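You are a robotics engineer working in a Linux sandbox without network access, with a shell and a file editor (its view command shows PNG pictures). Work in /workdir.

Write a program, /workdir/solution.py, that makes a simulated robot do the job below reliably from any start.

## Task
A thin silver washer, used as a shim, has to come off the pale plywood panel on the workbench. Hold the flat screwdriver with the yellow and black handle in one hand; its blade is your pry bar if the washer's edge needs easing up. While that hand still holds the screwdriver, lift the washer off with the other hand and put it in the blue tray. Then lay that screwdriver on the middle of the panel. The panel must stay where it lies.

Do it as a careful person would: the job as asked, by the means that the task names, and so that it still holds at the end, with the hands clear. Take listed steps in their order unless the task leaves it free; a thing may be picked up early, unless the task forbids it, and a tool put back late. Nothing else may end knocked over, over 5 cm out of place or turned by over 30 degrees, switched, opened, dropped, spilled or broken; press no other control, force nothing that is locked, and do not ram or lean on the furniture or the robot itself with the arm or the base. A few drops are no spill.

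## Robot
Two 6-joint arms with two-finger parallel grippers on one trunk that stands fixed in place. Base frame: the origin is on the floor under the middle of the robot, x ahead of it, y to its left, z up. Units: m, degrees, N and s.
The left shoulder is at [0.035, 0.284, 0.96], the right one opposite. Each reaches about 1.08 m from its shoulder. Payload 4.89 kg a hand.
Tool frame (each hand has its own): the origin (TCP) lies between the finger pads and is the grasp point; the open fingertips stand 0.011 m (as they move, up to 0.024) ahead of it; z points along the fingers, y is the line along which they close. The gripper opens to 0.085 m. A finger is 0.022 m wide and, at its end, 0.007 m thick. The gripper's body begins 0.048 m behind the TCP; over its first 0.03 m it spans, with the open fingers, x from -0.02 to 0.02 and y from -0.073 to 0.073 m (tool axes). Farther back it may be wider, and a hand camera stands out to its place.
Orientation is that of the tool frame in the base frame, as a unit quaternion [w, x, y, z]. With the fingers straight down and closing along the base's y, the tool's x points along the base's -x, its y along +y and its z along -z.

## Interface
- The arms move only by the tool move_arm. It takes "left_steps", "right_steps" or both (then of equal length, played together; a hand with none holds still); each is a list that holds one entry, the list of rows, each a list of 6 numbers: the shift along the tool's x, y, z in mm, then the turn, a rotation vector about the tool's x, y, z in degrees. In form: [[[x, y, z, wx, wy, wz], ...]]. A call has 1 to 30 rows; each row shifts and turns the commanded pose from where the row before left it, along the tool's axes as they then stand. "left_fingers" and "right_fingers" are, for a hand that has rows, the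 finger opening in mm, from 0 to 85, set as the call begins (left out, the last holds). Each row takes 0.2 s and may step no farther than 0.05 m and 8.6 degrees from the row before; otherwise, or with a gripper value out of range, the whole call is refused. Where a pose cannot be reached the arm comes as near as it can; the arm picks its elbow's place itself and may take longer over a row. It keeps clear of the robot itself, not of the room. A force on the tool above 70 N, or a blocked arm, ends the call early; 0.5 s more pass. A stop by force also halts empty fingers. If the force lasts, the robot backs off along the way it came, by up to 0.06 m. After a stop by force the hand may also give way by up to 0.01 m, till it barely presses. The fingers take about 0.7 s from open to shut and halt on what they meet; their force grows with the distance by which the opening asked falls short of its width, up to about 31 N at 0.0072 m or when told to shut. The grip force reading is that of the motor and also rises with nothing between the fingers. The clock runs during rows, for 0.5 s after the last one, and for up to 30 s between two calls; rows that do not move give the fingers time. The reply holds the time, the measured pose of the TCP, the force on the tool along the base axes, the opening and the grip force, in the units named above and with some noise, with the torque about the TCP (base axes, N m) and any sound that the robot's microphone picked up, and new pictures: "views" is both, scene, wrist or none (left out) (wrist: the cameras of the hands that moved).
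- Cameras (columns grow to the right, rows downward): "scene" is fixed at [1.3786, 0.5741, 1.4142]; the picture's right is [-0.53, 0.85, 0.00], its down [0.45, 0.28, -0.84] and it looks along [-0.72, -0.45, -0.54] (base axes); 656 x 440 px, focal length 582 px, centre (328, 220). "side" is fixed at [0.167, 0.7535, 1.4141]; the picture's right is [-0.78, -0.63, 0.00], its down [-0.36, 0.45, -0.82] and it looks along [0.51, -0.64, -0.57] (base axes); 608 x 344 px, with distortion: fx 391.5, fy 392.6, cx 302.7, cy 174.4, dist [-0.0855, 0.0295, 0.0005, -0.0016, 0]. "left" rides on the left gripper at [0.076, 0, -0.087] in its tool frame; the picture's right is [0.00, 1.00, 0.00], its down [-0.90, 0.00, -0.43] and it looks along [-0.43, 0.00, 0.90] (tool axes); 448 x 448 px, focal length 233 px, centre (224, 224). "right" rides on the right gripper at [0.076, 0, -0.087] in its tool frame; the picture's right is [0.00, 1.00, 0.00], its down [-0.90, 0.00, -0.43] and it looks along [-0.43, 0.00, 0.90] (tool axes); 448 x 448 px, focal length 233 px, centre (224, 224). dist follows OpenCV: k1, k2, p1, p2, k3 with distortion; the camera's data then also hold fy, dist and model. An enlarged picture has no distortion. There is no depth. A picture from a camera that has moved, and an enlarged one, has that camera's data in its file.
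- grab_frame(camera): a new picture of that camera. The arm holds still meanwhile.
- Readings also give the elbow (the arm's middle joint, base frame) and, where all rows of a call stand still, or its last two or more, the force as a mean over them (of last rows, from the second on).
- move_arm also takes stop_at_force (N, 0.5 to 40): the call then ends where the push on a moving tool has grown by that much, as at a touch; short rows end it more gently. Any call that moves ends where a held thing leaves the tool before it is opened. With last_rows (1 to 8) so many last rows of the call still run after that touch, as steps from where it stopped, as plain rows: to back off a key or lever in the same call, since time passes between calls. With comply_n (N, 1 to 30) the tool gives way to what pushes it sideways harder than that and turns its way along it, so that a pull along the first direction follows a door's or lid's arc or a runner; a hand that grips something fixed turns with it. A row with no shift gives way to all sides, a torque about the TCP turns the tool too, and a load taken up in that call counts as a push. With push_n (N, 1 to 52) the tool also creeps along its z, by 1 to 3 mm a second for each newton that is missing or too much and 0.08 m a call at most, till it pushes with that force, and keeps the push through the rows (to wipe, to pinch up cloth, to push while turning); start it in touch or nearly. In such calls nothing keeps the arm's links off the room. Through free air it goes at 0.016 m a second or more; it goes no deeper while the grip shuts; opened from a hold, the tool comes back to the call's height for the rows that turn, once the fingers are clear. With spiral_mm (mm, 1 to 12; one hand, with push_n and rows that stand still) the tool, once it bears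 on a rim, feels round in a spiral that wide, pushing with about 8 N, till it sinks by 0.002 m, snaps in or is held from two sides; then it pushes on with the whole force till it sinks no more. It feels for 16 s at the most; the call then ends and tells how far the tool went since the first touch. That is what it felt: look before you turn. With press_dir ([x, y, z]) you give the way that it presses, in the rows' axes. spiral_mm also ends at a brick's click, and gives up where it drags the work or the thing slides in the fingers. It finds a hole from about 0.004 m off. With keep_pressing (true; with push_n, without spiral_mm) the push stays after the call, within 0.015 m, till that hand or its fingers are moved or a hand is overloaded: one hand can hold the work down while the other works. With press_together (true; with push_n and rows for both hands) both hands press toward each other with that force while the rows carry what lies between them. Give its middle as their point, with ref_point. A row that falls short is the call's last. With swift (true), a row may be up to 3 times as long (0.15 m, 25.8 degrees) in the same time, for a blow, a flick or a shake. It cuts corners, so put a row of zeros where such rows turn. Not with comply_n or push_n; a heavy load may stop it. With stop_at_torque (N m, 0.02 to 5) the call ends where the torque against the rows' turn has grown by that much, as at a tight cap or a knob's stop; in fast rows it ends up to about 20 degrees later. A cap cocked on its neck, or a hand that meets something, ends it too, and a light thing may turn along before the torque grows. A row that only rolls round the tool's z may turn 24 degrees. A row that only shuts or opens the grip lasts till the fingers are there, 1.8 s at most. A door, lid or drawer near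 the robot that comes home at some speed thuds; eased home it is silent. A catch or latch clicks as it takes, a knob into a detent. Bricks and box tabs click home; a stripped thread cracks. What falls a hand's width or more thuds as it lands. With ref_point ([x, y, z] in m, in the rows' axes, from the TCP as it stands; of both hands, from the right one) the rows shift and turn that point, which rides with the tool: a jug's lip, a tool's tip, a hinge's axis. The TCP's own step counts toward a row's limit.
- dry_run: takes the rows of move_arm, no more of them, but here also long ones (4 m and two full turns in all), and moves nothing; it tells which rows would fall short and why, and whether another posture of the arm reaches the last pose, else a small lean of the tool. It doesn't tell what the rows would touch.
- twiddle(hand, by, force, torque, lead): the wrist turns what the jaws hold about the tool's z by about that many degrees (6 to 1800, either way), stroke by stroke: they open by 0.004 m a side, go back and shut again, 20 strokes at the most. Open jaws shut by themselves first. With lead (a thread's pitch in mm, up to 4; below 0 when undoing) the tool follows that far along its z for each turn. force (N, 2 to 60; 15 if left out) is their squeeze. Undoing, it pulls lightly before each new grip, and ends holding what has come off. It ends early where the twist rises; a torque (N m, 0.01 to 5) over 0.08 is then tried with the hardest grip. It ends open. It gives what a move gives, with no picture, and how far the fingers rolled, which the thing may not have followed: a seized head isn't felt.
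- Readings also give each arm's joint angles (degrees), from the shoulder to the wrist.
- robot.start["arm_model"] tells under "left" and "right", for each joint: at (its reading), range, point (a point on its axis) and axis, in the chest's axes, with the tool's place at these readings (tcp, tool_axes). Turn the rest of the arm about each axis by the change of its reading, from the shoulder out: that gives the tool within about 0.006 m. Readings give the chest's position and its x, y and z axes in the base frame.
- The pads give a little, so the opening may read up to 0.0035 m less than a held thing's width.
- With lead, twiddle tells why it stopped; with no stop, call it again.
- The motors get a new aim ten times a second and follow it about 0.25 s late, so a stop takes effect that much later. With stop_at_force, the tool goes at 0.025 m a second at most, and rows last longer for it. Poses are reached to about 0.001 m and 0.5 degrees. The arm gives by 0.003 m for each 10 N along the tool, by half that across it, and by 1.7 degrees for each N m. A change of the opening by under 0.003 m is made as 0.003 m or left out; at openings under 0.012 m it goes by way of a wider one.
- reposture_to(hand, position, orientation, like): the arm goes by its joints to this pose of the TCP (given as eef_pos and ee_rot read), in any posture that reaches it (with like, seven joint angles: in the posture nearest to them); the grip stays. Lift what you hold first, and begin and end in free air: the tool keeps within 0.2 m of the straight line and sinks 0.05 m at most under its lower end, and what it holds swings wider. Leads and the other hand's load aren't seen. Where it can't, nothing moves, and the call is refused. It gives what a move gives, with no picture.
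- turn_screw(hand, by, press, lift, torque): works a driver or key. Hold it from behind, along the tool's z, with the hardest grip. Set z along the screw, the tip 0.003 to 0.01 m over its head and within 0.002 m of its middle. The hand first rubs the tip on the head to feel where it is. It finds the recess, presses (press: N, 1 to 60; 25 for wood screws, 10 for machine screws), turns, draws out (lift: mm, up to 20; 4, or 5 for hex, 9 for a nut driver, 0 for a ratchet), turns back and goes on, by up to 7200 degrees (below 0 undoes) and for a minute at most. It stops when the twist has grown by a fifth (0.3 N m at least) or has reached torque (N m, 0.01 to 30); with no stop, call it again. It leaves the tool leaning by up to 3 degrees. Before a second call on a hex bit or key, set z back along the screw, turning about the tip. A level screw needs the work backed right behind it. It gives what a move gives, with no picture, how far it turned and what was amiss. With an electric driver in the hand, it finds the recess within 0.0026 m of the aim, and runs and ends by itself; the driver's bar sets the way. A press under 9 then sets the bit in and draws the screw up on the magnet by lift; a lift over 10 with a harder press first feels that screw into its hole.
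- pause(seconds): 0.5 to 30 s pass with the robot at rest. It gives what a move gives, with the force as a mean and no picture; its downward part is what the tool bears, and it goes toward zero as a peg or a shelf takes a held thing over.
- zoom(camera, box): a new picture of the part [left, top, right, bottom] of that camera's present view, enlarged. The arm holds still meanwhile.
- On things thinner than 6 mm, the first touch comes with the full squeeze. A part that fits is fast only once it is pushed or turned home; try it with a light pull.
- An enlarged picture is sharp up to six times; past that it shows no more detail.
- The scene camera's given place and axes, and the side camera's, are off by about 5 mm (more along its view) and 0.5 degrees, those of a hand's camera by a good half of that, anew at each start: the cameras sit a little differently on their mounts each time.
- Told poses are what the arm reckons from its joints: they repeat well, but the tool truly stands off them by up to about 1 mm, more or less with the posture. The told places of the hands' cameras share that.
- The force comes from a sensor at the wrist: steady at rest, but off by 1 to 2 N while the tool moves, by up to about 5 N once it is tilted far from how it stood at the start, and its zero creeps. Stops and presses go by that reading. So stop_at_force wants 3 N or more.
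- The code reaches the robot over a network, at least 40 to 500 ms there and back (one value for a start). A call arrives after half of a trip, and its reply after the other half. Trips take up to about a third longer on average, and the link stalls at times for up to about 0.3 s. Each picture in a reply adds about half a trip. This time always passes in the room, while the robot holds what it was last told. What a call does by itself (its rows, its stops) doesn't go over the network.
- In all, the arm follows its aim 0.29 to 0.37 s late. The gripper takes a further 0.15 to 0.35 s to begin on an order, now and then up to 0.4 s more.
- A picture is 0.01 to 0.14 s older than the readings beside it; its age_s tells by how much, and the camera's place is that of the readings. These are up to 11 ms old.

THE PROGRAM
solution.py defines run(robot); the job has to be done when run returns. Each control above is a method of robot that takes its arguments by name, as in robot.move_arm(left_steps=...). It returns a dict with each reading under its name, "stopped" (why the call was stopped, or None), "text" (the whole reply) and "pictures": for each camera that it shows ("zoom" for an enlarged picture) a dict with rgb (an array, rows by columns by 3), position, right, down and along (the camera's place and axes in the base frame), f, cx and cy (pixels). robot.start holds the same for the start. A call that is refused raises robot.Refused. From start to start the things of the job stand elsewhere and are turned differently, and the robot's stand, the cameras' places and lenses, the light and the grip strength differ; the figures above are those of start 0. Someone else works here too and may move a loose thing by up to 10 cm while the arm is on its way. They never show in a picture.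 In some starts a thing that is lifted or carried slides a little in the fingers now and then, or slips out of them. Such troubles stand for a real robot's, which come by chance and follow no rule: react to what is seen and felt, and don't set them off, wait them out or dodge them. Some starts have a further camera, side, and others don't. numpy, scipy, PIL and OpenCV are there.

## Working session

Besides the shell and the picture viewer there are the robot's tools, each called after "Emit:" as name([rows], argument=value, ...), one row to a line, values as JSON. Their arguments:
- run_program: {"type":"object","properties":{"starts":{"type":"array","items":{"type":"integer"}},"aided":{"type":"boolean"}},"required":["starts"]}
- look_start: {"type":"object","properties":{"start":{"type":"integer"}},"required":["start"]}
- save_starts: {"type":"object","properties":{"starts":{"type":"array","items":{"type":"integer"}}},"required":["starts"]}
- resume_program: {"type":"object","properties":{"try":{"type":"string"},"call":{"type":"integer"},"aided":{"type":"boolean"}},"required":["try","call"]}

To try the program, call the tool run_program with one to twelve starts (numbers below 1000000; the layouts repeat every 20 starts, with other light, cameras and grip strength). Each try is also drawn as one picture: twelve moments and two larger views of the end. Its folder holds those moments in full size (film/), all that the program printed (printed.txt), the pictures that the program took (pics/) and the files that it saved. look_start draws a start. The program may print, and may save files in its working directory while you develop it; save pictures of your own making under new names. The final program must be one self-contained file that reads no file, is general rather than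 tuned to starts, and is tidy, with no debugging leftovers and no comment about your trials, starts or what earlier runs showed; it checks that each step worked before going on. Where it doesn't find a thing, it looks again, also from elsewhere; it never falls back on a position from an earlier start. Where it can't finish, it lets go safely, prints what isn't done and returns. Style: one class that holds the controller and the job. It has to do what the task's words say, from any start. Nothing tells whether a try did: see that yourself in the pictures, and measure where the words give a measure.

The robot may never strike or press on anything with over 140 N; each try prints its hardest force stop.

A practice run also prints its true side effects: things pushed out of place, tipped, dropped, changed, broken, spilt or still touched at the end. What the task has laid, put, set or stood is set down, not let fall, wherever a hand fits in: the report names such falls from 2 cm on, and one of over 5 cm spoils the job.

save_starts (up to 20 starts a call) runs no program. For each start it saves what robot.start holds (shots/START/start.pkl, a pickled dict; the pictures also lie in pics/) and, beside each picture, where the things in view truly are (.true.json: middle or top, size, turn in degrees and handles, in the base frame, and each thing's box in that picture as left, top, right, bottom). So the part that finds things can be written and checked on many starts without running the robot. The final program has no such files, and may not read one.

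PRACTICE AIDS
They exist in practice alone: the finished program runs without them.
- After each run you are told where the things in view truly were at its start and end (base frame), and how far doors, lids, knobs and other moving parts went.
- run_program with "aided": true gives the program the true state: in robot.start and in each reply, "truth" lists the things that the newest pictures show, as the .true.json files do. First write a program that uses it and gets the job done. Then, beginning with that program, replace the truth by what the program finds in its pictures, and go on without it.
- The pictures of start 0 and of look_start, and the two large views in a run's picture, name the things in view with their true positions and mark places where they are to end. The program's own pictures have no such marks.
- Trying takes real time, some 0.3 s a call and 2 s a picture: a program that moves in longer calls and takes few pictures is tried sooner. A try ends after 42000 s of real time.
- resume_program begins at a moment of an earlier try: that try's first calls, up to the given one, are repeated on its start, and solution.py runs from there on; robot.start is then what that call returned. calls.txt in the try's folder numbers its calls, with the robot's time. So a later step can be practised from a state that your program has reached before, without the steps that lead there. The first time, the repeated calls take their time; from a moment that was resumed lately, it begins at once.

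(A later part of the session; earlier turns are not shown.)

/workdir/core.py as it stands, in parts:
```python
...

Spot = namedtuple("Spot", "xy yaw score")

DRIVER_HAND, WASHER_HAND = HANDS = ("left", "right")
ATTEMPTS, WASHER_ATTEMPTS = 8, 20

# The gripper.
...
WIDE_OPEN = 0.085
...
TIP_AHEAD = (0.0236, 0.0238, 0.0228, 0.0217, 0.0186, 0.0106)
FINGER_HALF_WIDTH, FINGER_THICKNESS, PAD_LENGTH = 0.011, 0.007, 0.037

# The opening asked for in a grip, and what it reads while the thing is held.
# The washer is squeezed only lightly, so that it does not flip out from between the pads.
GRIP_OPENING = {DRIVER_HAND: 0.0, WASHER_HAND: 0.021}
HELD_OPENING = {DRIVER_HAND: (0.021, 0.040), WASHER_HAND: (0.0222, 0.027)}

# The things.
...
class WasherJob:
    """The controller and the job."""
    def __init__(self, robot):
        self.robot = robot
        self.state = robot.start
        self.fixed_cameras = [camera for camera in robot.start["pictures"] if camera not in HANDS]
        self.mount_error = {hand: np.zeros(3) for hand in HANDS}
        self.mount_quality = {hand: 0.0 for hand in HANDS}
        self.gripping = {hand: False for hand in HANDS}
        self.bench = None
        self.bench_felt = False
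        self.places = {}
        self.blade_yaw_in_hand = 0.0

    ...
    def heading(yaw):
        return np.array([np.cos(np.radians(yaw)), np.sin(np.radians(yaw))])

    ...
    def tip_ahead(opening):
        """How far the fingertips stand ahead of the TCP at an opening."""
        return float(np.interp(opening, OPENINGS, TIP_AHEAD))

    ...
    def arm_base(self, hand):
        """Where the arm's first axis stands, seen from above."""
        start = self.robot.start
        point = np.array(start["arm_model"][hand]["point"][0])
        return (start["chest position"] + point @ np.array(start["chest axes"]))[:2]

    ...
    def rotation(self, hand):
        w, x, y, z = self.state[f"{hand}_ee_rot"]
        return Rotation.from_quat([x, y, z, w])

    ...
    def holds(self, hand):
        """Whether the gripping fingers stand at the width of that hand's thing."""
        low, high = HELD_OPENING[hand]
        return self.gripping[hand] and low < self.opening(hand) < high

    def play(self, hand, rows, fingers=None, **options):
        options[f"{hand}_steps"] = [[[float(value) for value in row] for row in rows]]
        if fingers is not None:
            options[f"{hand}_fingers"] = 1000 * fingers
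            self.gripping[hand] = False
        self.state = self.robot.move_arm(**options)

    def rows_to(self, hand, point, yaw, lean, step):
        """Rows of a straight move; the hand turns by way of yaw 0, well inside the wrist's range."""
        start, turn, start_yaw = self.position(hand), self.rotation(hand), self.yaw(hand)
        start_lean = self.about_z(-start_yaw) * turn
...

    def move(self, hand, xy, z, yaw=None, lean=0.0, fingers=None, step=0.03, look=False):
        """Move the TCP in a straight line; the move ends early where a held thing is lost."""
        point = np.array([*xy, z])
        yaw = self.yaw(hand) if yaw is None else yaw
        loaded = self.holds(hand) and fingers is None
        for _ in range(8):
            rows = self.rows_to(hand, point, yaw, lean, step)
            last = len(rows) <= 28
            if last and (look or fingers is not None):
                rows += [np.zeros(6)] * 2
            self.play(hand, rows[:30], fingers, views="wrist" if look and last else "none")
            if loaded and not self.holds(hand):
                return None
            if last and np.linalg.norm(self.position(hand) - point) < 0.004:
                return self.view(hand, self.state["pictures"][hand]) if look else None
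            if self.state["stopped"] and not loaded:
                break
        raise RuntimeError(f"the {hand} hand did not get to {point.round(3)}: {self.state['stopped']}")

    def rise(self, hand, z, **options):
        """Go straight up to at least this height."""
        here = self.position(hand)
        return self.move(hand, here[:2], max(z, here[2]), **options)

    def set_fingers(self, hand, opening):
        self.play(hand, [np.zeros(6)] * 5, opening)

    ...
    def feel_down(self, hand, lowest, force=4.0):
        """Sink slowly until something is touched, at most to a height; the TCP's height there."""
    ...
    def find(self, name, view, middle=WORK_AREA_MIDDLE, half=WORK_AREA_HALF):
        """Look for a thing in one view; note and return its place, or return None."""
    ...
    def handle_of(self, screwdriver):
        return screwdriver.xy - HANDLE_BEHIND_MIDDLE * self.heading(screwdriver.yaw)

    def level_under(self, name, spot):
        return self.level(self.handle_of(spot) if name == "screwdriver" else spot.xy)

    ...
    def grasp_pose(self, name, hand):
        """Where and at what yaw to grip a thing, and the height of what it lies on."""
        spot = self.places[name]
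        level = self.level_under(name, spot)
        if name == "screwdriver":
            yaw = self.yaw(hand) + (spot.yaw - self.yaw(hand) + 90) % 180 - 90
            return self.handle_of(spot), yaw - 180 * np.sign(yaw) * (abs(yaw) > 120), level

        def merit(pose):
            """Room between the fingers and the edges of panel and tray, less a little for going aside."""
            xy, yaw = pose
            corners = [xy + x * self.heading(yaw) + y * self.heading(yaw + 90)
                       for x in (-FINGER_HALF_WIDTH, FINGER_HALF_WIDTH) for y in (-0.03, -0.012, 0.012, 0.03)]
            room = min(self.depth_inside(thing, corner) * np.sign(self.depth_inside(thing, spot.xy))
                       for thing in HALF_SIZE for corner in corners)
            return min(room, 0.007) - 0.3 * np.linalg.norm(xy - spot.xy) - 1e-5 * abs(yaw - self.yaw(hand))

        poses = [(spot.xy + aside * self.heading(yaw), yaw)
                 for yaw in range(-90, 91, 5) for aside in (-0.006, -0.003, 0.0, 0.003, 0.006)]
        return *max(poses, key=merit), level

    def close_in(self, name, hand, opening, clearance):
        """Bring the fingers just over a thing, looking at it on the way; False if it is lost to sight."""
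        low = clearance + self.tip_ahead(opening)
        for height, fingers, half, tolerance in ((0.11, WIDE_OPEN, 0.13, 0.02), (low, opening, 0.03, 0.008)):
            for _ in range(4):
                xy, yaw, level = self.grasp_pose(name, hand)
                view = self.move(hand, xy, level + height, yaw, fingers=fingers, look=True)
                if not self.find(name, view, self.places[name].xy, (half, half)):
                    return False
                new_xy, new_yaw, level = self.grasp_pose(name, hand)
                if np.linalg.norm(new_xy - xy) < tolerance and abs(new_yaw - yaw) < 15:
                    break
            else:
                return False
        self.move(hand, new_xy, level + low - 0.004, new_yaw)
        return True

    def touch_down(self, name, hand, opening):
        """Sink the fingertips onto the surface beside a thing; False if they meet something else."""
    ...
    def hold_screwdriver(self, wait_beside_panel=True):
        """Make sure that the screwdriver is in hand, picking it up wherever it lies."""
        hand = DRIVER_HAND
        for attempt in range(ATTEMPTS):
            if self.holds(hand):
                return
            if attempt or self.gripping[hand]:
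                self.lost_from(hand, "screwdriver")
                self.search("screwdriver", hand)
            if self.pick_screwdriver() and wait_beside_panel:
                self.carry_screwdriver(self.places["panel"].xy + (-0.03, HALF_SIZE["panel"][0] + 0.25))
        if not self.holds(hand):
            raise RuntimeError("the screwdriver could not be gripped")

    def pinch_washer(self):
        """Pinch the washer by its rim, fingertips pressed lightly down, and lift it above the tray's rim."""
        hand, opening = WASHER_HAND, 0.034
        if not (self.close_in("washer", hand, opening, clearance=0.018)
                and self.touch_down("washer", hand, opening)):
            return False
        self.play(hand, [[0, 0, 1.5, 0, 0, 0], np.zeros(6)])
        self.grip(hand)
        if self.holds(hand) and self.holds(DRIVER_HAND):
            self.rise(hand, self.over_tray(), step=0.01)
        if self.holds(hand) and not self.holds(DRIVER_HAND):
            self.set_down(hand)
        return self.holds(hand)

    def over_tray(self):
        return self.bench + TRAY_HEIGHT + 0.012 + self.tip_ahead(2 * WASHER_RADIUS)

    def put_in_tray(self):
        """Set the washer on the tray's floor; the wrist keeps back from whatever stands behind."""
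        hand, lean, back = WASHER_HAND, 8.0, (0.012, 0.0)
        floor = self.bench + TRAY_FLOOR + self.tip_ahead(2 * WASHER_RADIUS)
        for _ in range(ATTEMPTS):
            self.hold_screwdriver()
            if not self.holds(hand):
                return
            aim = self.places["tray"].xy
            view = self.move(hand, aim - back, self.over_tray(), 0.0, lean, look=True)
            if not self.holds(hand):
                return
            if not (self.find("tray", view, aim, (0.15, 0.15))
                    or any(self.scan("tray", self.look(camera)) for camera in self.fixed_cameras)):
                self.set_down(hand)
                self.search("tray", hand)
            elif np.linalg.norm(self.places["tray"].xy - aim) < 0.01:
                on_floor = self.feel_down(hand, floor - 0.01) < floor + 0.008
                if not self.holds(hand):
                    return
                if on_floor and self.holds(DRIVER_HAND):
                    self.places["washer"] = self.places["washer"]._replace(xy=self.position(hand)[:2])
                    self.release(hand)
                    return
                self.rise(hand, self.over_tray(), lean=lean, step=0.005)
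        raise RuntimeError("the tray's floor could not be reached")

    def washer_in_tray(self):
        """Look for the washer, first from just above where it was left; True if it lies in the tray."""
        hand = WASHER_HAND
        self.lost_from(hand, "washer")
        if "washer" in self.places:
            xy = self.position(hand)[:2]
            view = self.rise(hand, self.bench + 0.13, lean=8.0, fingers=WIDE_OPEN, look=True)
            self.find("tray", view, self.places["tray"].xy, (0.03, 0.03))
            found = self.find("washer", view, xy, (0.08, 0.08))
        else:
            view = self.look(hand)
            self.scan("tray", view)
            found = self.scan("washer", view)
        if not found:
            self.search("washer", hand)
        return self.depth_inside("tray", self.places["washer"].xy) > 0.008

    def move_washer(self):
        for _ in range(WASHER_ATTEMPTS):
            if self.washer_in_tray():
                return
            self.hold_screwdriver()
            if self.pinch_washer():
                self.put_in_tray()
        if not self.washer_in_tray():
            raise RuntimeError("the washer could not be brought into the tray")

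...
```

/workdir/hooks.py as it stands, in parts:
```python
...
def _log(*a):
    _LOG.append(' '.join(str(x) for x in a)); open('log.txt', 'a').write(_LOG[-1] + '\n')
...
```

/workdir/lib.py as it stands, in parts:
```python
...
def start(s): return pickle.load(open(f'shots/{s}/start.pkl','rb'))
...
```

```bash
cd /workdir && cp core.py core_v2.py && python3 - <<'EOF'
s = open('core.py').read()
def rep(a, b, n=1):
    global s
    assert s.count(a) == n, (s.count(a), a)
    s = s.replace(a, b)

rep('''Spot = namedtuple("Spot", "xy yaw score")
''', '''Spot = namedtuple("Spot", "xy yaw score")
Pose = namedtuple("Pose", "xy yaw lean")
''')
rep('''ATTEMPTS, WASHER_ATTEMPTS = 8, 20
''', '''ATTEMPTS = 20
''')
rep('range(WASHER_ATTEMPTS)', 'range(ATTEMPTS)')
rep('''FINGER_HALF_WIDTH, FINGER_THICKNESS, PAD_LENGTH = 0.011, 0.007, 0.037
''', '''FINGER_HALF_WIDTH, FINGER_THICKNESS, PAD_LENGTH = 0.011, 0.007, 0.037
STILL = np.zeros(6)

# Farther than this from its arm's first axis, a hand has to lean outward to get to the bench.
# At this lean, the lowest edge of the fingertips lies straight under the TCP.
UPRIGHT_REACH, REACHING_LEAN = 0.905, 25.0
''')
s = s.replace("[np.zeros(6)]", "[STILL]").replace("0, 0, 0], np.zeros(6)]", "0, 0, 0], STILL]")
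rep('''        self.gripping = {hand: False for hand in HANDS}
''', '''        self.gripping = {hand: False for hand in HANDS}
        self.lean = {hand: 0.0 for hand in HANDS}
''')
rep('''    def play(self, hand, rows, fingers=None, **options):
''', '''    def play(self, hand, rows, fingers=None, **options):
        """One call of the arm; after a stop, gripping fingers get time to settle before they are read."""
''')
rep('''        self.state = self.robot.move_arm(**options)
''', '''        self.state = self.robot.move_arm(**options)
        if self.state["stopped"] and self.gripping[hand]:
            reading = f"{hand}_grip_width"
            self.state[reading] = self.robot.pause(seconds=0.5)[reading]
''')
rep('''yaw=None, lean=0.0, fingers=None''', '''yaw=None, lean=None, fingers=None''')
rep('''        loaded = self.holds(hand) and fingers is None
        for _ in range(8):
            rows = self.rows_to(hand, point, yaw, lean, step)
''', '''        self.lean[hand] = self.lean[hand] if lean is None else lean
        loaded = self.holds(hand) and fingers is None
        for _ in range(8):
            rows = self.rows_to(hand, point, yaw, self.lean[hand], step)
''')
rep('''            if self.state["stopped"] and not loaded:
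                break
''', '''            if self.state["stopped"] and "left the tool" not in self.state["stopped"]:
                break
''')
rep('''        """Where and at what yaw to grip a thing, and the height of what it lies on."""
        spot = self.places[name]
        level = self.level_under(name, spot)
        if name == "screwdriver":
            yaw = self.yaw(hand) + (spot.yaw - self.yaw(hand) + 90) % 180 - 90
            return self.handle_of(spot), yaw - 180 * np.sign(yaw) * (abs(yaw) > 120), level

        def merit(pose):
            """Room between the fingers and the edges of panel and tray, less a little for going aside."""
            xy, yaw = pose
''', '''        """Where the hand goes down on a thing; it leans if the washer is beyond its upright reach."""
        spot = self.places[name]
        if name == "screwdriver":
            yaw = self.yaw(hand) + (spot.yaw - self.yaw(hand) + 90) % 180 - 90
            return Pose(self.handle_of(spot), yaw - 180 * np.sign(yaw) * (abs(yaw) > 120), 0.0)
        x, y = spot.xy - self.arm_base(hand)
        if np.hypot(x, y) > UPRIGHT_REACH - 0.01 * (self.lean[hand] == REACHING_LEAN):
            return Pose(spot.xy, np.degrees(np.arctan2(y, x)), REACHING_LEAN)

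        def merit(pose):
            """Room between the fingers and the edges of panel and tray, less a little for going aside."""
            xy, yaw, _ = pose
''')
rep('''        poses = [(spot.xy + aside * self.heading(yaw), yaw)
                 for yaw in range(-90, 91, 5) for aside in (-0.006, -0.003, 0.0, 0.003, 0.006)]
        return *max(poses, key=merit), level
''', '''        return max((Pose(spot.xy + aside * self.heading(yaw), yaw, 0.0) for yaw in range(-90, 91, 5)
                    for aside in (-0.006, -0.003, 0.0, 0.003, 0.006)), key=merit)
''')
rep('''        low = clearance + self.tip_ahead(opening)
        for height, fingers, half, tolerance in ((0.11, WIDE_OPEN, 0.13, 0.02), (low, opening, 0.03, 0.008)):
            for _ in range(4):
                xy, yaw, level = self.grasp_pose(name, hand)
                view = self.move(hand, xy, level + height, yaw, fingers=fingers, look=True)
                if not self.find(name, view, self.places[name].xy, (half, half)):
                    return False
                new_xy, new_yaw, level = self.grasp_pose(name, hand)
                if np.linalg.norm(new_xy - xy) < tolerance and abs(new_yaw - yaw) < 15:
                    break
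            else:
                return False
        self.move(hand, new_xy, level + low - 0.004, new_yaw)
        return True
''', '''        def go(height, **options):
            level = self.level_under(name, self.places[name])
            return self.move(hand, pose.xy, level + height, pose.yaw, pose.lean, **options)

        low = clearance + self.tip_ahead(opening)
        pose = self.grasp_pose(name, hand)
        for height, fingers, half, tolerance in ((0.11, WIDE_OPEN, 0.13, 0.02), (low, opening, 0.03, 0.008)):
            for _ in range(4):
                view = go(height, fingers=fingers, look=True)
                if not self.find(name, view, self.places[name].xy, (half, half)):
                    return False
                before, pose = pose, self.grasp_pose(name, hand)
                if np.linalg.norm(pose.xy - before.xy) < tolerance and abs(pose.yaw - before.yaw) < 15:
                    break
            else:
                return False
        go(low - 0.004)
        return True
''')
rep('''    def pinch_washer(self):''', '''    def draw_washer_near(self):
        """Slide the washer into upright reach under the leaning fingertips."""
        hand = WASHER_HAND
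        washer = self.places["washer"]
        goal = self.arm_base(hand) + (UPRIGHT_REACH - 0.03) * self.heading(self.yaw(hand))
        self.set_fingers(hand, 0.004)
        height = self.feel_down(hand, self.level(washer.xy) + self.tip_ahead(0) - 0.005)
        self.move(hand, goal, height - 0.0015, step=0.005)
        self.rise(hand, height + 0.03)
        self.places["washer"] = washer._replace(xy=goal)

    def pinch_washer(self):''')
rep('''        if not (self.close_in("washer", hand, opening, clearance=0.018)
                and self.touch_down("washer", hand, opening)):
            return False
''', '''        if not self.close_in("washer", hand, opening, clearance=0.018):
            return False
        if self.lean[hand] == REACHING_LEAN:
            self.draw_washer_near()
            return False
        if not self.touch_down("washer", hand, opening):
            return False
''')
rep('''self.rise(hand, self.over_tray(), lean=lean, step=0.005)''', '''self.rise(hand, self.over_tray(), step=0.01)''')
rep('''            view = self.rise(hand, self.bench + 0.13, lean=8.0, fingers=WIDE_OPEN, look=True)
''', '''            view = self.rise(hand, self.bench + 0.13, lean=max(self.lean[hand], 8.0),
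                             fingers=WIDE_OPEN, look=True)
''')
open('core.py', 'w').write(s)
EOF
cat > setup_far.py <<'EOF'

_run0 = run
def run(robot):
    j = WasherJob(robot)
    W = np.array([t for t in robot.start["truth"] if t["name"] == "washer"][0]["centre"])
    x, y = W[:2] - j.arm_base("right"); yaw = np.degrees(np.arctan2(y, x)); d = np.hypot(x, y)
    j.move("right", W[:2], 0.80, yaw, 25.0, fingers=0.004)
    z = j.feel_down("right", 0.78)
    j.move("right", W[:2] + 0.095 * j.heading(yaw), z - 0.0015, step=0.005)
    j.rise("right", 0.84)
    j.move("right", (0.55, -0.3), 1.05, 0.0, 0.0, fingers=0.085)
    j.play("right", [STILL], views="both")
    _log("SETUP", W, [t["centre"] for t in j.state["truth"] if t["name"] == "washer"])
    _log(robot.dry_run(right_steps=[[[-600, 0, 0, 0, 0, 0]]])["text"][:600])
    _run0(robot)
EOF
cat core.py hooks.py setup_far.py > solution.py; python3 -c "import solution"
```

```text
(no output)
```

Emit:
run_program(starts=[4,19,7], aided=true)

```text
start 4: the program ran to its end; ended at 114 s after 44 calls; force stops 0; side effects: none; picture: runs/007_start4/film.png
truly, at the start (base frame, m): flat screwdriver middle [0.679, 0.454, 0.765], turned -104.0 degrees; washer middle [0.764, 0.13, 0.762], turned -7.0 degrees; parts tray middle [0.675, -0.353, 0.763], turned 0.0 degrees; plywood back blank middle [0.76, -0.015, 0.755], turned 0.0 degrees; long screw middle [0.903, 0.398, 0.759], turned 27.0 degrees; spray bottle trigger middle [0.873, -0.35, 0.975], turned to -0.0 degrees (shut 0.0, open 20.0); castor middle [0.911, 0.272, 0.776], turned 80.0 degrees; long screw middle [0.914, 0.438, 0.759], turned 121.0 degrees; short screw middle [0.905, 0.48, 0.759], turned -50.0 degrees; parts tray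 middle [0.925, 0.44, 0.763], turned 90.0 degrees; third swivel hood of the base middle [0.937, 0.278, 0.776], turned to -0.0 degrees (shut 0.0, open 360.0); long screw middle [0.947, 0.398, 0.759], turned 74.0 degrees; long screw middle [0.95, 0.444, 0.759], turned 168.0 degrees; third twin wheel of the base middle [0.956, 0.282, 0.776], turned to 0.0 degrees (shut 0.0, open 360.0); short screw middle [0.939, 0.477, 0.759], turned -3.0 degrees
truly, at the end (base frame, m): flat screwdriver middle [0.757, -0.015, 0.776], turned -91.0 degrees; washer middle [0.666, -0.349, 0.755], turned -8.0 degrees; parts tray middle [0.675, -0.353, 0.763], turned 0.0 degrees; plywood back blank middle [0.76, -0.015, 0.755], turned 0.0 degrees; spray bottle trigger middle [0.873, -0.35, 0.975], turned to -0.0 degrees (shut 0.0, open 20.0); castor middle [0.911, 0.272, 0.776], turned 80.0 degrees; spares drawer middle [0.785, 0.09, 0.625], slid to 0.0 (shut 0.0, open 0.36); third swivel hood of the base middle [0.937, 0.278, 0.776], turned to -0.0 degrees (shut 0.0, open 360.0); third twin wheel of the base middle [0.956, 0.282, 0.776], turned to 0.0 degrees (shut 0.0, open 360.0); castor middle [1.031, 0.258, 0.776], turned 100.0 degrees; fourth swivel hood of the base middle [1.053, 0.274, 0.776], turned to -0.0 degrees (shut 0.0, open 360.0); spray bottle middle [0.91, -0.35, 0.885], turned 0.0 degrees; long screw middle [0.903, 0.398, 0.759], turned 27.0 degrees; fourth twin wheel of the base middle [1.07, 0.284, 0.776], turned to 0.0 degrees (shut 0.0, open 360.0)
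truly, parts that move: spray bottle trigger turns from 0 (shut) to 20 (open) degrees: -0 at the start, -0 to -0 on the way, -0 at the end; third swivel hood of the base turns from 0 (shut) to 360 (open) degrees: -0 at the start, -0 to -0 on the way, -0 at the end; third twin wheel of the base turns from 0 (shut) to 360 (open) degrees: 0 at the start, 0 to 0 on the way, 0 at the end; spares drawer slides from 0 (shut) to 360 (open) mm: 0 at the start, 0 to 0 on the way, 0 at the end; fourth swivel hood of the base turns from 0 (shut) to 360 (open) degrees: -0 at the start, -0 to -0 on the way, -0 at the end; fourth twin wheel of the base turns from 0 (shut) to 360 (open) degrees: 0 at the start, 0 to 0 on the way, 0 at the end
Done: find the things
Done: pick up the screwdriver
Done: put the washer in the tray
Done: lay the screwdriver on the middle of the panel
lost 0 0 pinches 1 picks 1

start 19: the program ran to its end; ended at 187 s after 80 calls; force stops 0; side effects: none; picture: runs/007_start19/film.png
truly, at the start (base frame, m): flat screwdriver middle [0.78, 0.597, 0.765], turned -146.0 degrees; washer middle [0.853, -0.019, 0.762], turned -103.0 degrees; parts tray middle [0.756, -0.364, 0.763], turned -160.0 degrees; plywood back blank middle [0.81, -0.015, 0.755], turned 0.0 degrees; spray bottle trigger middle [0.923, -0.35, 0.975], turned to -0.0 degrees (shut 0.0, open 20.0); spray bottle middle [0.96, -0.35, 0.885], turned 0.0 degrees
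truly, at the end (base frame, m): flat screwdriver middle [0.806, -0.014, 0.776], turned -91.0 degrees; washer middle [0.746, -0.357, 0.755], turned -125.0 degrees; parts tray middle [0.756, -0.364, 0.763], turned -160.0 degrees; plywood back blank middle [0.81, -0.015, 0.755], turned 0.0 degrees; spray bottle trigger middle [0.923, -0.35, 0.975], turned to -0.0 degrees (shut 0.0, open 20.0); castor middle [0.961, 0.272, 0.776], turned 80.0 degrees; spares drawer middle [0.835, 0.09, 0.625], slid to 0.0 (shut 0.0, open 0.36); third swivel hood of the base middle [0.987, 0.278, 0.776], turned to -0.0 degrees (shut 0.0, open 360.0); third twin wheel of the base middle [1.006, 0.282, 0.776], turned to 0.0 degrees (shut 0.0, open 360.0); castor middle [1.081, 0.258, 0.776], turned 100.0 degrees; fourth swivel hood of the base middle [1.103, 0.274, 0.776], turned to -0.0 degrees (shut 0.0, open 360.0); spray bottle middle [0.96, -0.35, 0.885], turned 0.0 degrees; long screw middle [0.953, 0.398, 0.759], turned 27.0 degrees; fourth twin wheel of the base middle [1.12, 0.284, 0.776], turned to 0.0 degrees (shut 0.0, open 360.0); long screw middle [0.997, 0.398, 0.759], turned 74.0 degrees
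truly, parts that move: spray bottle trigger turns from 0 (shut) to 20 (open) degrees: -0 at the start, -0 to -0 on the way, -0 at the end; spares drawer slides from 0 (shut) to 360 (open) mm: 0 at the start, 0 to 0 on the way, 0 at the end; third swivel hood of the base turns from 0 (shut) to 360 (open) degrees: -0 at the start, -0 to -0 on the way, -0 at the end; third twin wheel of the base turns from 0 (shut) to 360 (open) degrees: 0 at the start, 0 to 0 on the way, 0 at the end; fourth swivel hood of the base turns from 0 (shut) to 360 (open) degrees: -0 at the start, -0 to -0 on the way, -0 at the end; fourth twin wheel of the base turns from 0 (shut) to 360 (open) degrees: 0 at the start, 0 to 0 on the way, 0 at the end
Done: find the things
Done: pick up the screwdriver
Done: put the washer in the tray
Done: lay the screwdriver on the middle of the panel
lost 0 0 pinches 1 picks 1

start 7: the program ran to its end; ended at 124 s after 44 calls; force stops 0; side effects: none; picture: runs/007_start7/film.png
truly, at the start (base frame, m): flat screwdriver middle [0.739, 0.423, 0.765], turned 35.0 degrees; washer middle [0.852, -0.054, 0.762], turned 83.0 degrees; parts tray middle [0.78, -0.3, 0.763], turned 90.0 degrees; plywood back blank middle [0.81, 0.035, 0.755], turned 0.0 degrees; spray bottle trigger middle [0.923, -0.3, 0.975], turned to -0.0 degrees (shut 0.0, open 20.0)
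truly, at the end (base frame, m): flat screwdriver middle [0.808, 0.028, 0.776], turned -89.0 degrees; washer middle [0.769, -0.298, 0.755], turned 81.0 degrees; parts tray middle [0.78, -0.3, 0.763], turned 90.0 degrees; plywood back blank middle [0.81, 0.035, 0.755], turned 0.0 degrees; spray bottle trigger middle [0.923, -0.3, 0.975], turned to -0.0 degrees (shut 0.0, open 20.0); castor middle [0.961, 0.322, 0.776], turned 80.0 degrees; spares drawer middle [0.835, 0.14, 0.625], slid to 0.0 (shut 0.0, open 0.36); third swivel hood of the base middle [0.987, 0.328, 0.776], turned to -0.0 degrees (shut 0.0, open 360.0); third twin wheel of the base middle [1.006, 0.332, 0.776], turned to 0.0 degrees (shut 0.0, open 360.0); castor middle [1.081, 0.308, 0.776], turned 100.0 degrees; fourth swivel hood of the base middle [1.103, 0.324, 0.776], turned to -0.0 degrees (shut 0.0, open 360.0); spray bottle middle [0.96, -0.3, 0.885], turned 0.0 degrees; long screw middle [0.953, 0.448, 0.759], turned 27.0 degrees; fourth twin wheel of the base middle [1.12, 0.334, 0.776], turned to 0.0 degrees (shut 0.0, open 360.0); long screw middle [0.997, 0.448, 0.759], turned 74.0 degrees
truly, parts that move: spray bottle trigger turns from 0 (shut) to 20 (open) degrees: -0 at the start, -0 to -0 on the way, -0 at the end; spares drawer slides from 0 (shut) to 360 (open) mm: 0 at the start, 0 to 0 on the way, 0 at the end; third swivel hood of the base turns from 0 (shut) to 360 (open) degrees: -0 at the start, -0 to -0 on the way, -0 at the end; third twin wheel of the base turns from 0 (shut) to 360 (open) degrees: 0 at the start, 0 to 0 on the way, 0 at the end; fourth swivel hood of the base turns from 0 (shut) to 360 (open) degrees: -0 at the start, -0 to -0 on the way, -0 at the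 end; fourth twin wheel of the base turns from 0 (shut) to 360 (open) degrees: 0 at the start, 0 to 0 on the way, 0 at the end; tool drawer slides from 0 (shut) to 360 (open) mm: 0 at the start, 0 to 0 on the way, 0 at the end
Done: find the things
Done: pick up the screwdriver
Done: put the washer in the tray
Done: lay the screwdriver on the middle of the panel
lost 0 0 pinches 1 picks 1
```

```bash
cd /workdir && for s in 4 7; do head -12 runs/007_start$s/log.txt | cut -c1-260; grep "fit washer" runs/007_start$s/log.txt | cut -c1-200| head -4; echo; done; grep -v "fit panel\|fit tray\|fit screw\| left " runs/007_start19/log.txt | cut -c1-200 | head -70
```

```text
   4.1 right n=17 f=0.004 [0.7638, 0.1297, 0.8004] yaw=38 F=[0.3, 0.4, 1.0] wL=0.0851 wR=0.0045   
   6.5 right n=11 f=None [0.7637, 0.1299, 0.7901] yaw=38 F=[0.0, 0.6, 0.8] wL=0.0851 wR=0.0013 TOUCH stopped in row 8 (right hand): the force on the tool changed by as much as was asked; the commanded pose now l 
  11.3 right n=20 f=None [0.8389, 0.1893, 0.7885] yaw=38 F=[0.2, 0.4, 1.0] wL=0.0851 wR=0.004   
  12.5 right n= 2 f=None [0.8388, 0.1889, 0.8401] yaw=38 F=[-0.1, 0.7, 0.5] wL=0.0851 wR=0.004   
  17.9 right n=23 f=0.085 [0.5502, -0.3005, 1.0484] yaw=-0 F=[0.1, -0.1, -0.4] wL=0.0851 wR=0.0851   
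  18.9 right n= 1 f=None [0.5503, -0.3004, 1.0483] yaw=-0 F=[-0.1, 0.0, -0.3] wL=0.0851 wR=0.0851   
SETUP [0.764 0.13  0.762] [[0.767, 0.132, 0.762]]
right hand would fall short: row 1 (row 1: joint 3 at its end (1 is at the shoulder); short by 0.24 m and 0.0 degrees; no clear posture reaches the last pose from here)
      bench 0.7525 {'left': ([-1.1, -2.5, 2.3], 0.82), 'right': ([1.4, 4.0, -0.7], 0.81)}
      fit screwdriver camz=1.673 lev=0.7525 half=0.33 [0.6884 0.4527] yaw=257.0 score=0.91 err [ 9.4 -1.3] dyaw 1.0 truth [0.679, 0.454, 0.765] tilt 0
      fit screwdriver camz=1.163 lev=0.7525 half=0.33 [0.72 0.1 ] yaw=0.0 score=0.00 err [  41. -354.] dyaw 104.0 truth [0.679, 0.454, 0.765] tilt 0
      fit screwdriver camz=1.075 lev=0.7525 half=0.33 [0.672 0.456] yaw=254.0 score=0.87 err [-7.  2.] dyaw -2.0 truth [0.679, 0.454, 0.765] tilt 0
      fit washer camz=1.174 lev=0.7611 half=0.16 [0.7653 0.1323] yaw=0.0 score=10.83 err [-1.7  0.3] dyaw 7.0 truth [0.767, 0.132, 0.762] tilt 0
      fit washer camz=0.958 lev=0.7611 half=0.13 [0.7653 0.1323] yaw=0.0 score=23.77 err [-1.7  0.3] dyaw 7.0 truth [0.767, 0.132, 0.762] tilt 0
      fit washer camz=0.890 lev=0.7611 half=0.03 [0.7653 0.1323] yaw=0.0 score=16.90 err [-1.7  0.3] dyaw 7.0 truth [0.767, 0.132, 0.762] tilt 0
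      fit washer camz=0.955 lev=0.7523 half=0.08 [ 0.6658 -0.3487] yaw=0.0 score=26.66 err [-0.2  0.3] dyaw 8.0 truth [0.666, -0.349, 0.755] tilt 0

   4.2 right n=17 f=0.004 [0.8521, -0.0535, 0.8002] yaw=25 F=[-0.7, -0.7, 1.0] wL=0.0851 wR=0.0044   
   6.7 right n=11 f=None [0.852, -0.0538, 0.7895] yaw=25 F=[-0.8, 0.5, 0.8] wL=0.0851 wR=0.0 TOUCH stopped in row 8 (right hand): the force on the tool changed by as much as was asked; the commanded pose now l 
  11.4 right n=19 f=None [0.938, -0.0142, 0.7879] yaw=25 F=[-0.8, -0.4, 1.0] wL=0.0851 wR=0.004   
  12.7 right n= 2 f=None [0.9383, -0.0143, 0.8399] yaw=25 F=[-0.1, -0.4, 0.3] wL=0.0851 wR=0.004   
  17.6 right n=20 f=0.085 [0.5501, -0.3001, 1.0498] yaw=0 F=[0.1, 0.1, 0.1] wL=0.0851 wR=0.0851   
  18.8 right n= 1 f=None [0.5502, -0.3001, 1.0497] yaw=0 F=[0.3, 0.1, 0.0] wL=0.0851 wR=0.0851   
SETUP [ 0.852 -0.054  0.762] [[0.853, -0.053, 0.762]]
right hand would fall short: row 1 (row 1: joint 3 at its end (1 is at the shoulder); short by 0.24 m and 0.0 degrees; no clear posture reaches the last pose from here)
      bench 0.7525 {'left': ([-0.3, -2.0, -2.9], 0.78), 'right': ([-0.5, 4.0, -0.2], 0.74)}
      fit screwdriver camz=1.555 lev=0.7525 half=0.33 [0.7404 0.4155] yaw=390.0 score=0.74 err [ 1.4 -7.5] dyaw -5.0 truth [0.739, 0.423, 0.765] tilt 0
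      fit screwdriver camz=1.102 lev=0.7525 half=0.33 [0.72 0.1 ] yaw=0.0 score=0.00 err [ -19. -323.] dyaw -35.0 truth [0.739, 0.423, 0.765] tilt 0
      fit screwdriver camz=1.177 lev=0.7525 half=0.33 [0.736 0.416] yaw=35.0 score=0.64 err [-3. -7.] dyaw 0.0 truth [0.739, 0.423, 0.765] tilt 0
      fit washer camz=1.174 lev=0.7616 half=0.16 [ 0.851  -0.0537] yaw=0.0 score=15.45 err [-2.  -0.7] dyaw -82.0 truth [0.853, -0.053, 0.762] tilt 0
      fit washer camz=0.957 lev=0.7616 half=0.13 [ 0.851  -0.0537] yaw=0.0 score=20.98 err [-2.  -0.7] dyaw -82.0 truth [0.853, -0.053, 0.762] tilt 0
      fit washer camz=0.889 lev=0.7616 half=0.03 [ 0.851  -0.0537] yaw=0.0 score=14.57 err [-2.  -0.7] dyaw -82.0 truth [0.853, -0.053, 0.762] tilt 0
      fit washer camz=0.955 lev=0.7517 half=0.08 [ 0.7684 -0.2975] yaw=0.0 score=29.85 err [-0.6  0.5] dyaw -81.0 truth [0.769, -0.298, 0.755] tilt 0

   4.2 right n=17 f=0.004 [0.8527, -0.0192, 0.7998] yaw=27 F=[-0.3, -0.1, -0.1] wL=0.0853 wR=0.0032   
   6.3 right n=10 f=None [0.8528, -0.0187, 0.7901] yaw=27 F=[-0.3, -0.1, 0.5] wL=0.0853 wR=0.0012 TOUCH stopped in row 8 (right hand): the force on the tool changed by as much as was asked; the comman
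  11.1 right n=20 f=None [0.9382, 0.0248, 0.7878] yaw=27 F=[0.2, -0.1, -0.4] wL=0.0853 wR=0.004   
  12.2 right n= 2 f=None [0.9383, 0.0252, 0.8404] yaw=27 F=[0.7, -0.2, -0.8] wL=0.0853 wR=0.004   
  17.2 right n=21 f=0.085 [0.551, -0.3015, 1.049] yaw=-0 F=[0.2, 0.3, -0.4] wL=0.0853 wR=0.0853   
  18.1 right n= 1 f=None [0.551, -0.3015, 1.049] yaw=0 F=[0.1, 0.3, -0.1] wL=0.0853 wR=0.0853   
SETUP [ 0.853 -0.019  0.762] [[0.895, 0.0, 0.762]]
right hand would fall short: row 1 (row 1: joint 3 at its end (1 is at the shoulder); short by 0.24 m and 0.0 degrees; no clear posture reaches the last pose from here)
      bench 0.7475 {'left': ([0.9, -2.0, 0.4], 0.8), 'right': ([3.5, -1.5, -3.9], 0.72)}
  29.0 right n=12 f=0.085 [0.7147, -0.0557, 1.0971] yaw=0 F=[0.1, -0.5, -0.2] wL=0.0853 wR=0.0853   
      bench 0.7505 {'left': ([0.9, -2.0, 0.4], 0.8), 'right': ([3.5, -1.5, -3.9], 0.79)}
   look right
      fit washer camz=1.172 lev=0.7617 half=0.16 [0.893 0.001] yaw=0.0 score=21.21 err [-2.  1.] dyaw -79.0 truth [0.895, 0.0, 0.762] tilt 0
  67.6 right n=12 f=0.085 [0.893, 0.001, 0.8716] yaw=27 F=[0.8, -0.2, -0.8] wL=0.0335 wR=0.0853   
      fit washer camz=0.920 lev=0.7617 half=0.13 [0.894 0.   ] yaw=0.0 score=20.94 err [-1.  0.] dyaw -79.0 truth [0.895, 0.0, 0.762] tilt 0
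  70.3 right n= 5 f=0.034 [0.8939, 0.0002, 0.8021] yaw=27 F=[0.9, 0.3, -0.6] wL=0.0335 wR=0.0335   
      fit washer camz=0.851 lev=0.7617 half=0.03 [0.894 0.   ] yaw=0.0 score=16.99 err [-1.  0.] dyaw -79.0 truth [0.895, 0.0, 0.762] tilt 0
  71.3 right n= 1 f=None [0.8939, 0.0003, 0.7995] yaw=27 F=[0.5, 0.6, -0.2] wL=0.0335 wR=0.0335   
  73.7 right n= 5 f=0.004 [0.8939, 0.0002, 0.7994] yaw=27 F=[0.0, 0.1, -0.1] wL=0.0335 wR=0.0032   
  75.9 right n=10 f=None [0.8939, 0.0005, 0.7899] yaw=27 F=[0.7, 0.1, 0.5] wL=0.0335 wR=0.0 TOUCH stopped in row 8 (right hand): the force on the tool changed by as much as was asked; the commanded po
  79.1 right n=12 f=None [0.8415, -0.0264, 0.7891] yaw=27 F=[1.1, 0.0, -0.8] wL=0.0335 wR=0.0036   
  80.2 right n= 2 f=None [0.8415, -0.026, 0.8193] yaw=27 F=[0.6, -0.2, -1.1] wL=0.0335 wR=0.0032   
  81.9 right n= 5 f=0.085 [0.8415, -0.0259, 0.8813] yaw=27 F=[0.4, 0.2, -0.9] wL=0.0335 wR=0.0848   
      fit washer camz=0.929 lev=0.7617 half=0.08 [ 0.8825 -0.006 ] yaw=0.0 score=21.90 err [-1.5  0. ] dyaw -80.0 truth [0.884, -0.006, 0.762] tilt 0
  83.9 right n= 4 f=0.085 [0.8825, -0.0062, 0.8711] yaw=27 F=[0.5, 0.0, -1.3] wL=0.0335 wR=0.0848   
      fit washer camz=0.919 lev=0.7617 half=0.13 [ 0.8825 -0.006 ] yaw=0.0 score=18.73 err [-1.5  0. ] dyaw -80.0 truth [0.884, -0.006, 0.762] tilt 0
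  86.7 right n= 5 f=0.034 [0.8826, -0.0061, 0.8025] yaw=27 F=[0.1, -0.2, 0.2] wL=0.0335 wR=0.0344   
      fit washer camz=0.851 lev=0.7617 half=0.03 [ 0.8825 -0.006 ] yaw=0.0 score=17.49 err [-1.5  0. ] dyaw -80.0 truth [0.884, -0.006, 0.762] tilt 0
  87.8 right n= 1 f=None [0.8825, -0.0064, 0.7989] yaw=27 F=[0.4, 0.0, -0.8] wL=0.0335 wR=0.0344   
  90.1 right n= 5 f=0.004 [0.8822, -0.0052, 0.7989] yaw=27 F=[0.5, -0.2, -0.4] wL=0.0335 wR=0.0048   
  92.1 right n=10 f=None [0.8823, -0.0053, 0.7903] yaw=27 F=[0.1, -0.2, -0.2] wL=0.0335 wR=0.0048 TOUCH stopped in row 7 (right hand): the force on the tool changed by as much as was asked; the comman
  94.8 right n=10 f=None [0.8412, -0.0253, 0.7883] yaw=27 F=[0.2, 0.1, -0.8] wL=0.0335 wR=0.0048   
  96.0 right n= 2 f=None [0.8415, -0.0249, 0.8203] yaw=27 F=[0.6, 0.0, -1.4] wL=0.0335 wR=0.0048   
  97.7 right n= 5 f=0.085 [0.8413, -0.0251, 0.8813] yaw=27 F=[0.4, 0.1, -1.6] wL=0.0335 wR=0.0848   
      fit washer camz=0.930 lev=0.7617 half=0.08 [ 0.8795 -0.0069] yaw=0.0 score=21.91 err [-1.5  0.1] dyaw -80.0 truth [0.881, -0.007, 0.762] tilt 0
  99.7 right n= 4 f=0.085 [0.879, -0.0068, 0.8713] yaw=26 F=[0.3, -0.5, -0.5] wL=0.0335 wR=0.0848   
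      fit washer camz=0.920 lev=0.7617 half=0.13 [ 0.8805 -0.0069] yaw=0.0 score=19.46 err [-0.5  0.1] dyaw -80.0 truth [0.881, -0.007, 0.762] tilt 0
 102.4 right n= 5 f=0.034 [0.8806, -0.0071, 0.8029] yaw=27 F=[0.3, -0.6, -0.1] wL=0.0335 wR=0.034   
      fit washer camz=0.851 lev=0.7617 half=0.03 [ 0.8805 -0.0069] yaw=0.0 score=16.54 err [-0.5  0.1] dyaw -80.0 truth [0.881, -0.007, 0.762] tilt 0
 103.5 right n= 1 f=None [0.8803, -0.0074, 0.7988] yaw=27 F=[0.6, 0.3, -0.9] wL=0.0335 wR=0.034   
 105.7 right n= 5 f=0.004 [0.8804, -0.0074, 0.7988] yaw=27 F=[0.9, 0.2, -0.8] wL=0.0335 wR=0.0044   
 107.8 right n=10 f=None [0.8809, -0.0073, 0.79] yaw=27 F=[0.7, 0.2, -0.5] wL=0.0335 wR=0.0 TOUCH stopped in row 8 (right hand): the force on the tool changed by as much as was asked; the commanded po
 110.3 right n= 9 f=None [0.841, -0.0258, 0.7883] yaw=27 F=[1.3, 0.7, -0.5] wL=0.0335 wR=0.004   
 111.4 right n= 2 f=None [0.8408, -0.0256, 0.8203] yaw=27 F=[0.4, -0.4, -0.6] wL=0.0335 wR=0.004   
 113.2 right n= 5 f=0.085 [0.8411, -0.0256, 0.8805] yaw=27 F=[0.1, 0.3, -1.0] wL=0.0335 wR=0.0853   
      fit washer camz=0.929 lev=0.7617 half=0.08 [ 0.8648 -0.0146] yaw=0.0 score=19.12 err [-1.2 -0.6] dyaw -80.0 truth [0.866, -0.014, 0.762] tilt 0
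 114.9 right n= 3 f=0.085 [0.8646, -0.0147, 0.872] yaw=27 F=[0.5, -0.6, -0.4] wL=0.0335 wR=0.0853   
      fit washer camz=0.920 lev=0.7617 half=0.13 [ 0.8648 -0.0146] yaw=0.0 score=19.85 err [-1.2 -0.6] dyaw -80.0 truth [0.866, -0.014, 0.762] tilt 0
 117.6 right n= 5 f=0.034 [0.8645, -0.0148, 0.8025] yaw=27 F=[1.0, 0.1, -0.4] wL=0.0335 wR=0.0335   
      fit washer camz=0.851 lev=0.7617 half=0.03 [ 0.8658 -0.0136] yaw=0.0 score=16.15 err [-0.2  0.4] dyaw -80.0 truth [0.866, -0.014, 0.762] tilt 0
 118.7 right n= 1 f=None [0.8663, -0.0136, 0.7986] yaw=27 F=[0.7, 0.2, -0.7] wL=0.0335 wR=0.0335   
 121.1 right n= 5 f=0.004 [0.8663, -0.0136, 0.7986] yaw=27 F=[0.5, 0.1, -0.7] wL=0.0335 wR=0.0032   
 123.2 right n=10 f=None [0.8666, -0.0136, 0.7897] yaw=27 F=[0.7, 0.0, 0.1] wL=0.0335 wR=0.0 TOUCH stopped in row 8 (right hand): the force on the tool changed by as much as was asked; the commanded p
 125.8 right n= 6 f=None [0.8407, -0.0254, 0.7891] yaw=27 F=[0.5, 0.2, -0.4] wL=0.0335 wR=0.0036   
 126.9 right n= 2 f=None [0.8408, -0.0255, 0.8193] yaw=27 F=[0.4, 0.4, -1.3] wL=0.0335 wR=0.0036   
 128.7 right n= 5 f=0.085 [0.8401, -0.0257, 0.8809] yaw=27 F=[0.7, -0.4, -0.7] wL=0.0335 wR=0.0853   
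      fit washer camz=0.929 lev=0.7617 half=0.08 [ 0.8578 -0.0175] yaw=0.0 score=18.61 err [-1.2 -0.5] dyaw -81.0 truth [0.859, -0.017, 0.762] tilt 0
 131.2 right n= 6 f=0.085 [0.8577, -0.017, 0.8714] yaw=25 F=[-0.2, -0.2, -0.1] wL=0.0335 wR=0.0853   
      fit washer camz=0.961 lev=0.7617 half=0.13 [ 0.8588 -0.0165] yaw=0.0 score=19.30 err [-0.2  0.5] dyaw -81.0 truth [0.859, -0.017, 0.762] tilt 0
 133.9 right n= 5 f=0.034 [0.8588, -0.0164, 0.8027] yaw=25 F=[-0.3, -0.1, 0.0] wL=0.0335 wR=0.0335   
      fit washer camz=0.893 lev=0.7617 half=0.03 [ 0.8578 -0.0175] yaw=0.0 score=15.53 err [-1.2 -0.5] dyaw -81.0 truth [0.859, -0.017, 0.762] tilt 0
 135.1 right n= 1 f=None [0.8578, -0.0178, 0.7994] yaw=25 F=[-0.2, -0.1, 0.4] wL=0.0335 wR=0.0335   
 137.6 right n=20 f=None [0.8575, -0.0177, 0.7843] yaw=25 F=[-0.6, -0.1, 0.9] wL=0.0335 wR=0.0335 TOUCH stopped in row 10 (right hand): the force on the tool changed by as much as was asked; the comma
 138.8 right n= 2 f=None [0.8575, -0.0177, 0.7843] yaw=25 F=[-0.6, -0.3, 2.7] wL=0.0335 wR=0.0335   
 141.5 right n= 5 f=0.021 [0.8573, -0.0174, 0.785] yaw=25 F=[-0.6, -0.4, 4.3] wL=0.0335 wR=0.024   
 142.9 right n= 3 f=None [0.8579, -0.0179, 0.8101] yaw=25 F=[-0.8, 0.4, -0.3] wL=0.0335 wR=0.024   
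 146.4 right n=14 f=None [0.7405, -0.3574, 0.8107] yaw=0 F=[0.2, 0.7, -0.3] wL=0.0335 wR=0.024   
 151.0 right n=23 f=None [0.7404, -0.3574, 0.7793] yaw=0 F=[0.1, 0.0, 0.5] wL=0.0335 wR=0.024 TOUCH stopped in row 20 (right hand): the force on the tool changed by as much as was asked; the commanded
 154.2 right n= 5 f=0.038 [0.7404, -0.3574, 0.7793] yaw=0 F=[0.0, 0.4, -0.3] wL=0.0335 wR=0.038   
 155.5 right n= 3 f=None [0.7402, -0.3573, 0.8189] yaw=0 F=[-0.4, -0.5, -0.8] wL=0.0335 wR=0.038   
```

```bash
cd /workdir && python3 - <<'EOF'
s = open('core.py').read()
def rep(a, b, n=1):
    global s
    assert s.count(a) == n, (s.count(a), a)
    s = s.replace(a, b)
rep('''    def draw_washer_near(self):
        """Slide the washer into upright reach under the leaning fingertips."""
        hand = WASHER_HAND
        washer = self.places["washer"]
        goal = self.arm_base(hand) + (UPRIGHT_REACH - 0.03) * self.heading(self.yaw(hand))
        self.set_fingers(hand, 0.004)
        height = self.feel_down(hand, self.level(washer.xy) + self.tip_ahead(0) - 0.005)
        self.move(hand, goal, height - 0.0015, step=0.005)
        self.rise(hand, height + 0.03)
        self.places["washer"] = washer._replace(xy=goal)
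''', '''    def slide_washer(self, goal):
        """Slide the washer under the shut fingertips, pressing lightly on its face."""
        hand = WASHER_HAND
        washer = self.places["washer"]
        self.set_fingers(hand, 0)
        height = self.feel_down(hand, self.level(washer.xy) + self.tip_ahead(0) - 0.005)
        rows = self.rows_to(hand, np.array([*goal, height]), self.yaw(hand), self.lean[hand], 0.006)
        down = self.rotation(hand).inv().apply([0, 0, -1])
        self.play(hand, ([STILL] * 5 + rows)[:30], push_n=5, press_dir=down.tolist())
        self.rise(hand, height + 0.03)
        self.places["washer"] = washer._replace(xy=goal)
''')
rep('''            self.draw_washer_near()
''', '''            self.slide_washer(self.arm_base(hand) + (UPRIGHT_REACH - 0.03) * self.heading(self.yaw(hand)))
''')
open('core.py', 'w').write(s)
EOF
cat > setup_far.py <<'EOF'

_run0 = run
def run(robot):
    j = WasherJob(robot); j.bench = 0.761
    W = np.array([t for t in robot.start["truth"] if t["name"] == "washer"][0]["centre"])
    x, y = W[:2] - j.arm_base("right"); yaw = np.degrees(np.arctan2(y, x)); d = np.hypot(x, y)
    j.move("right", W[:2], 0.80, yaw, 25.0, fingers=0.0)
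    j.places["washer"] = Spot(W[:2], 0, 0)
    j.slide_washer(W[:2] + 0.095 * j.heading(yaw))
    j.move("right", (0.55, -0.3), 1.05, 0.0, 0.0, fingers=0.085)
    j.play("right", [STILL], views="both")
    _log("SETUP", W, [t["centre"] for t in j.state["truth"] if t["name"] == "washer"])
    _run0(robot)
EOF
cat core.py hooks.py setup_far.py > solution.py; python3 -c "import solution"
```

```text
(no output)
```

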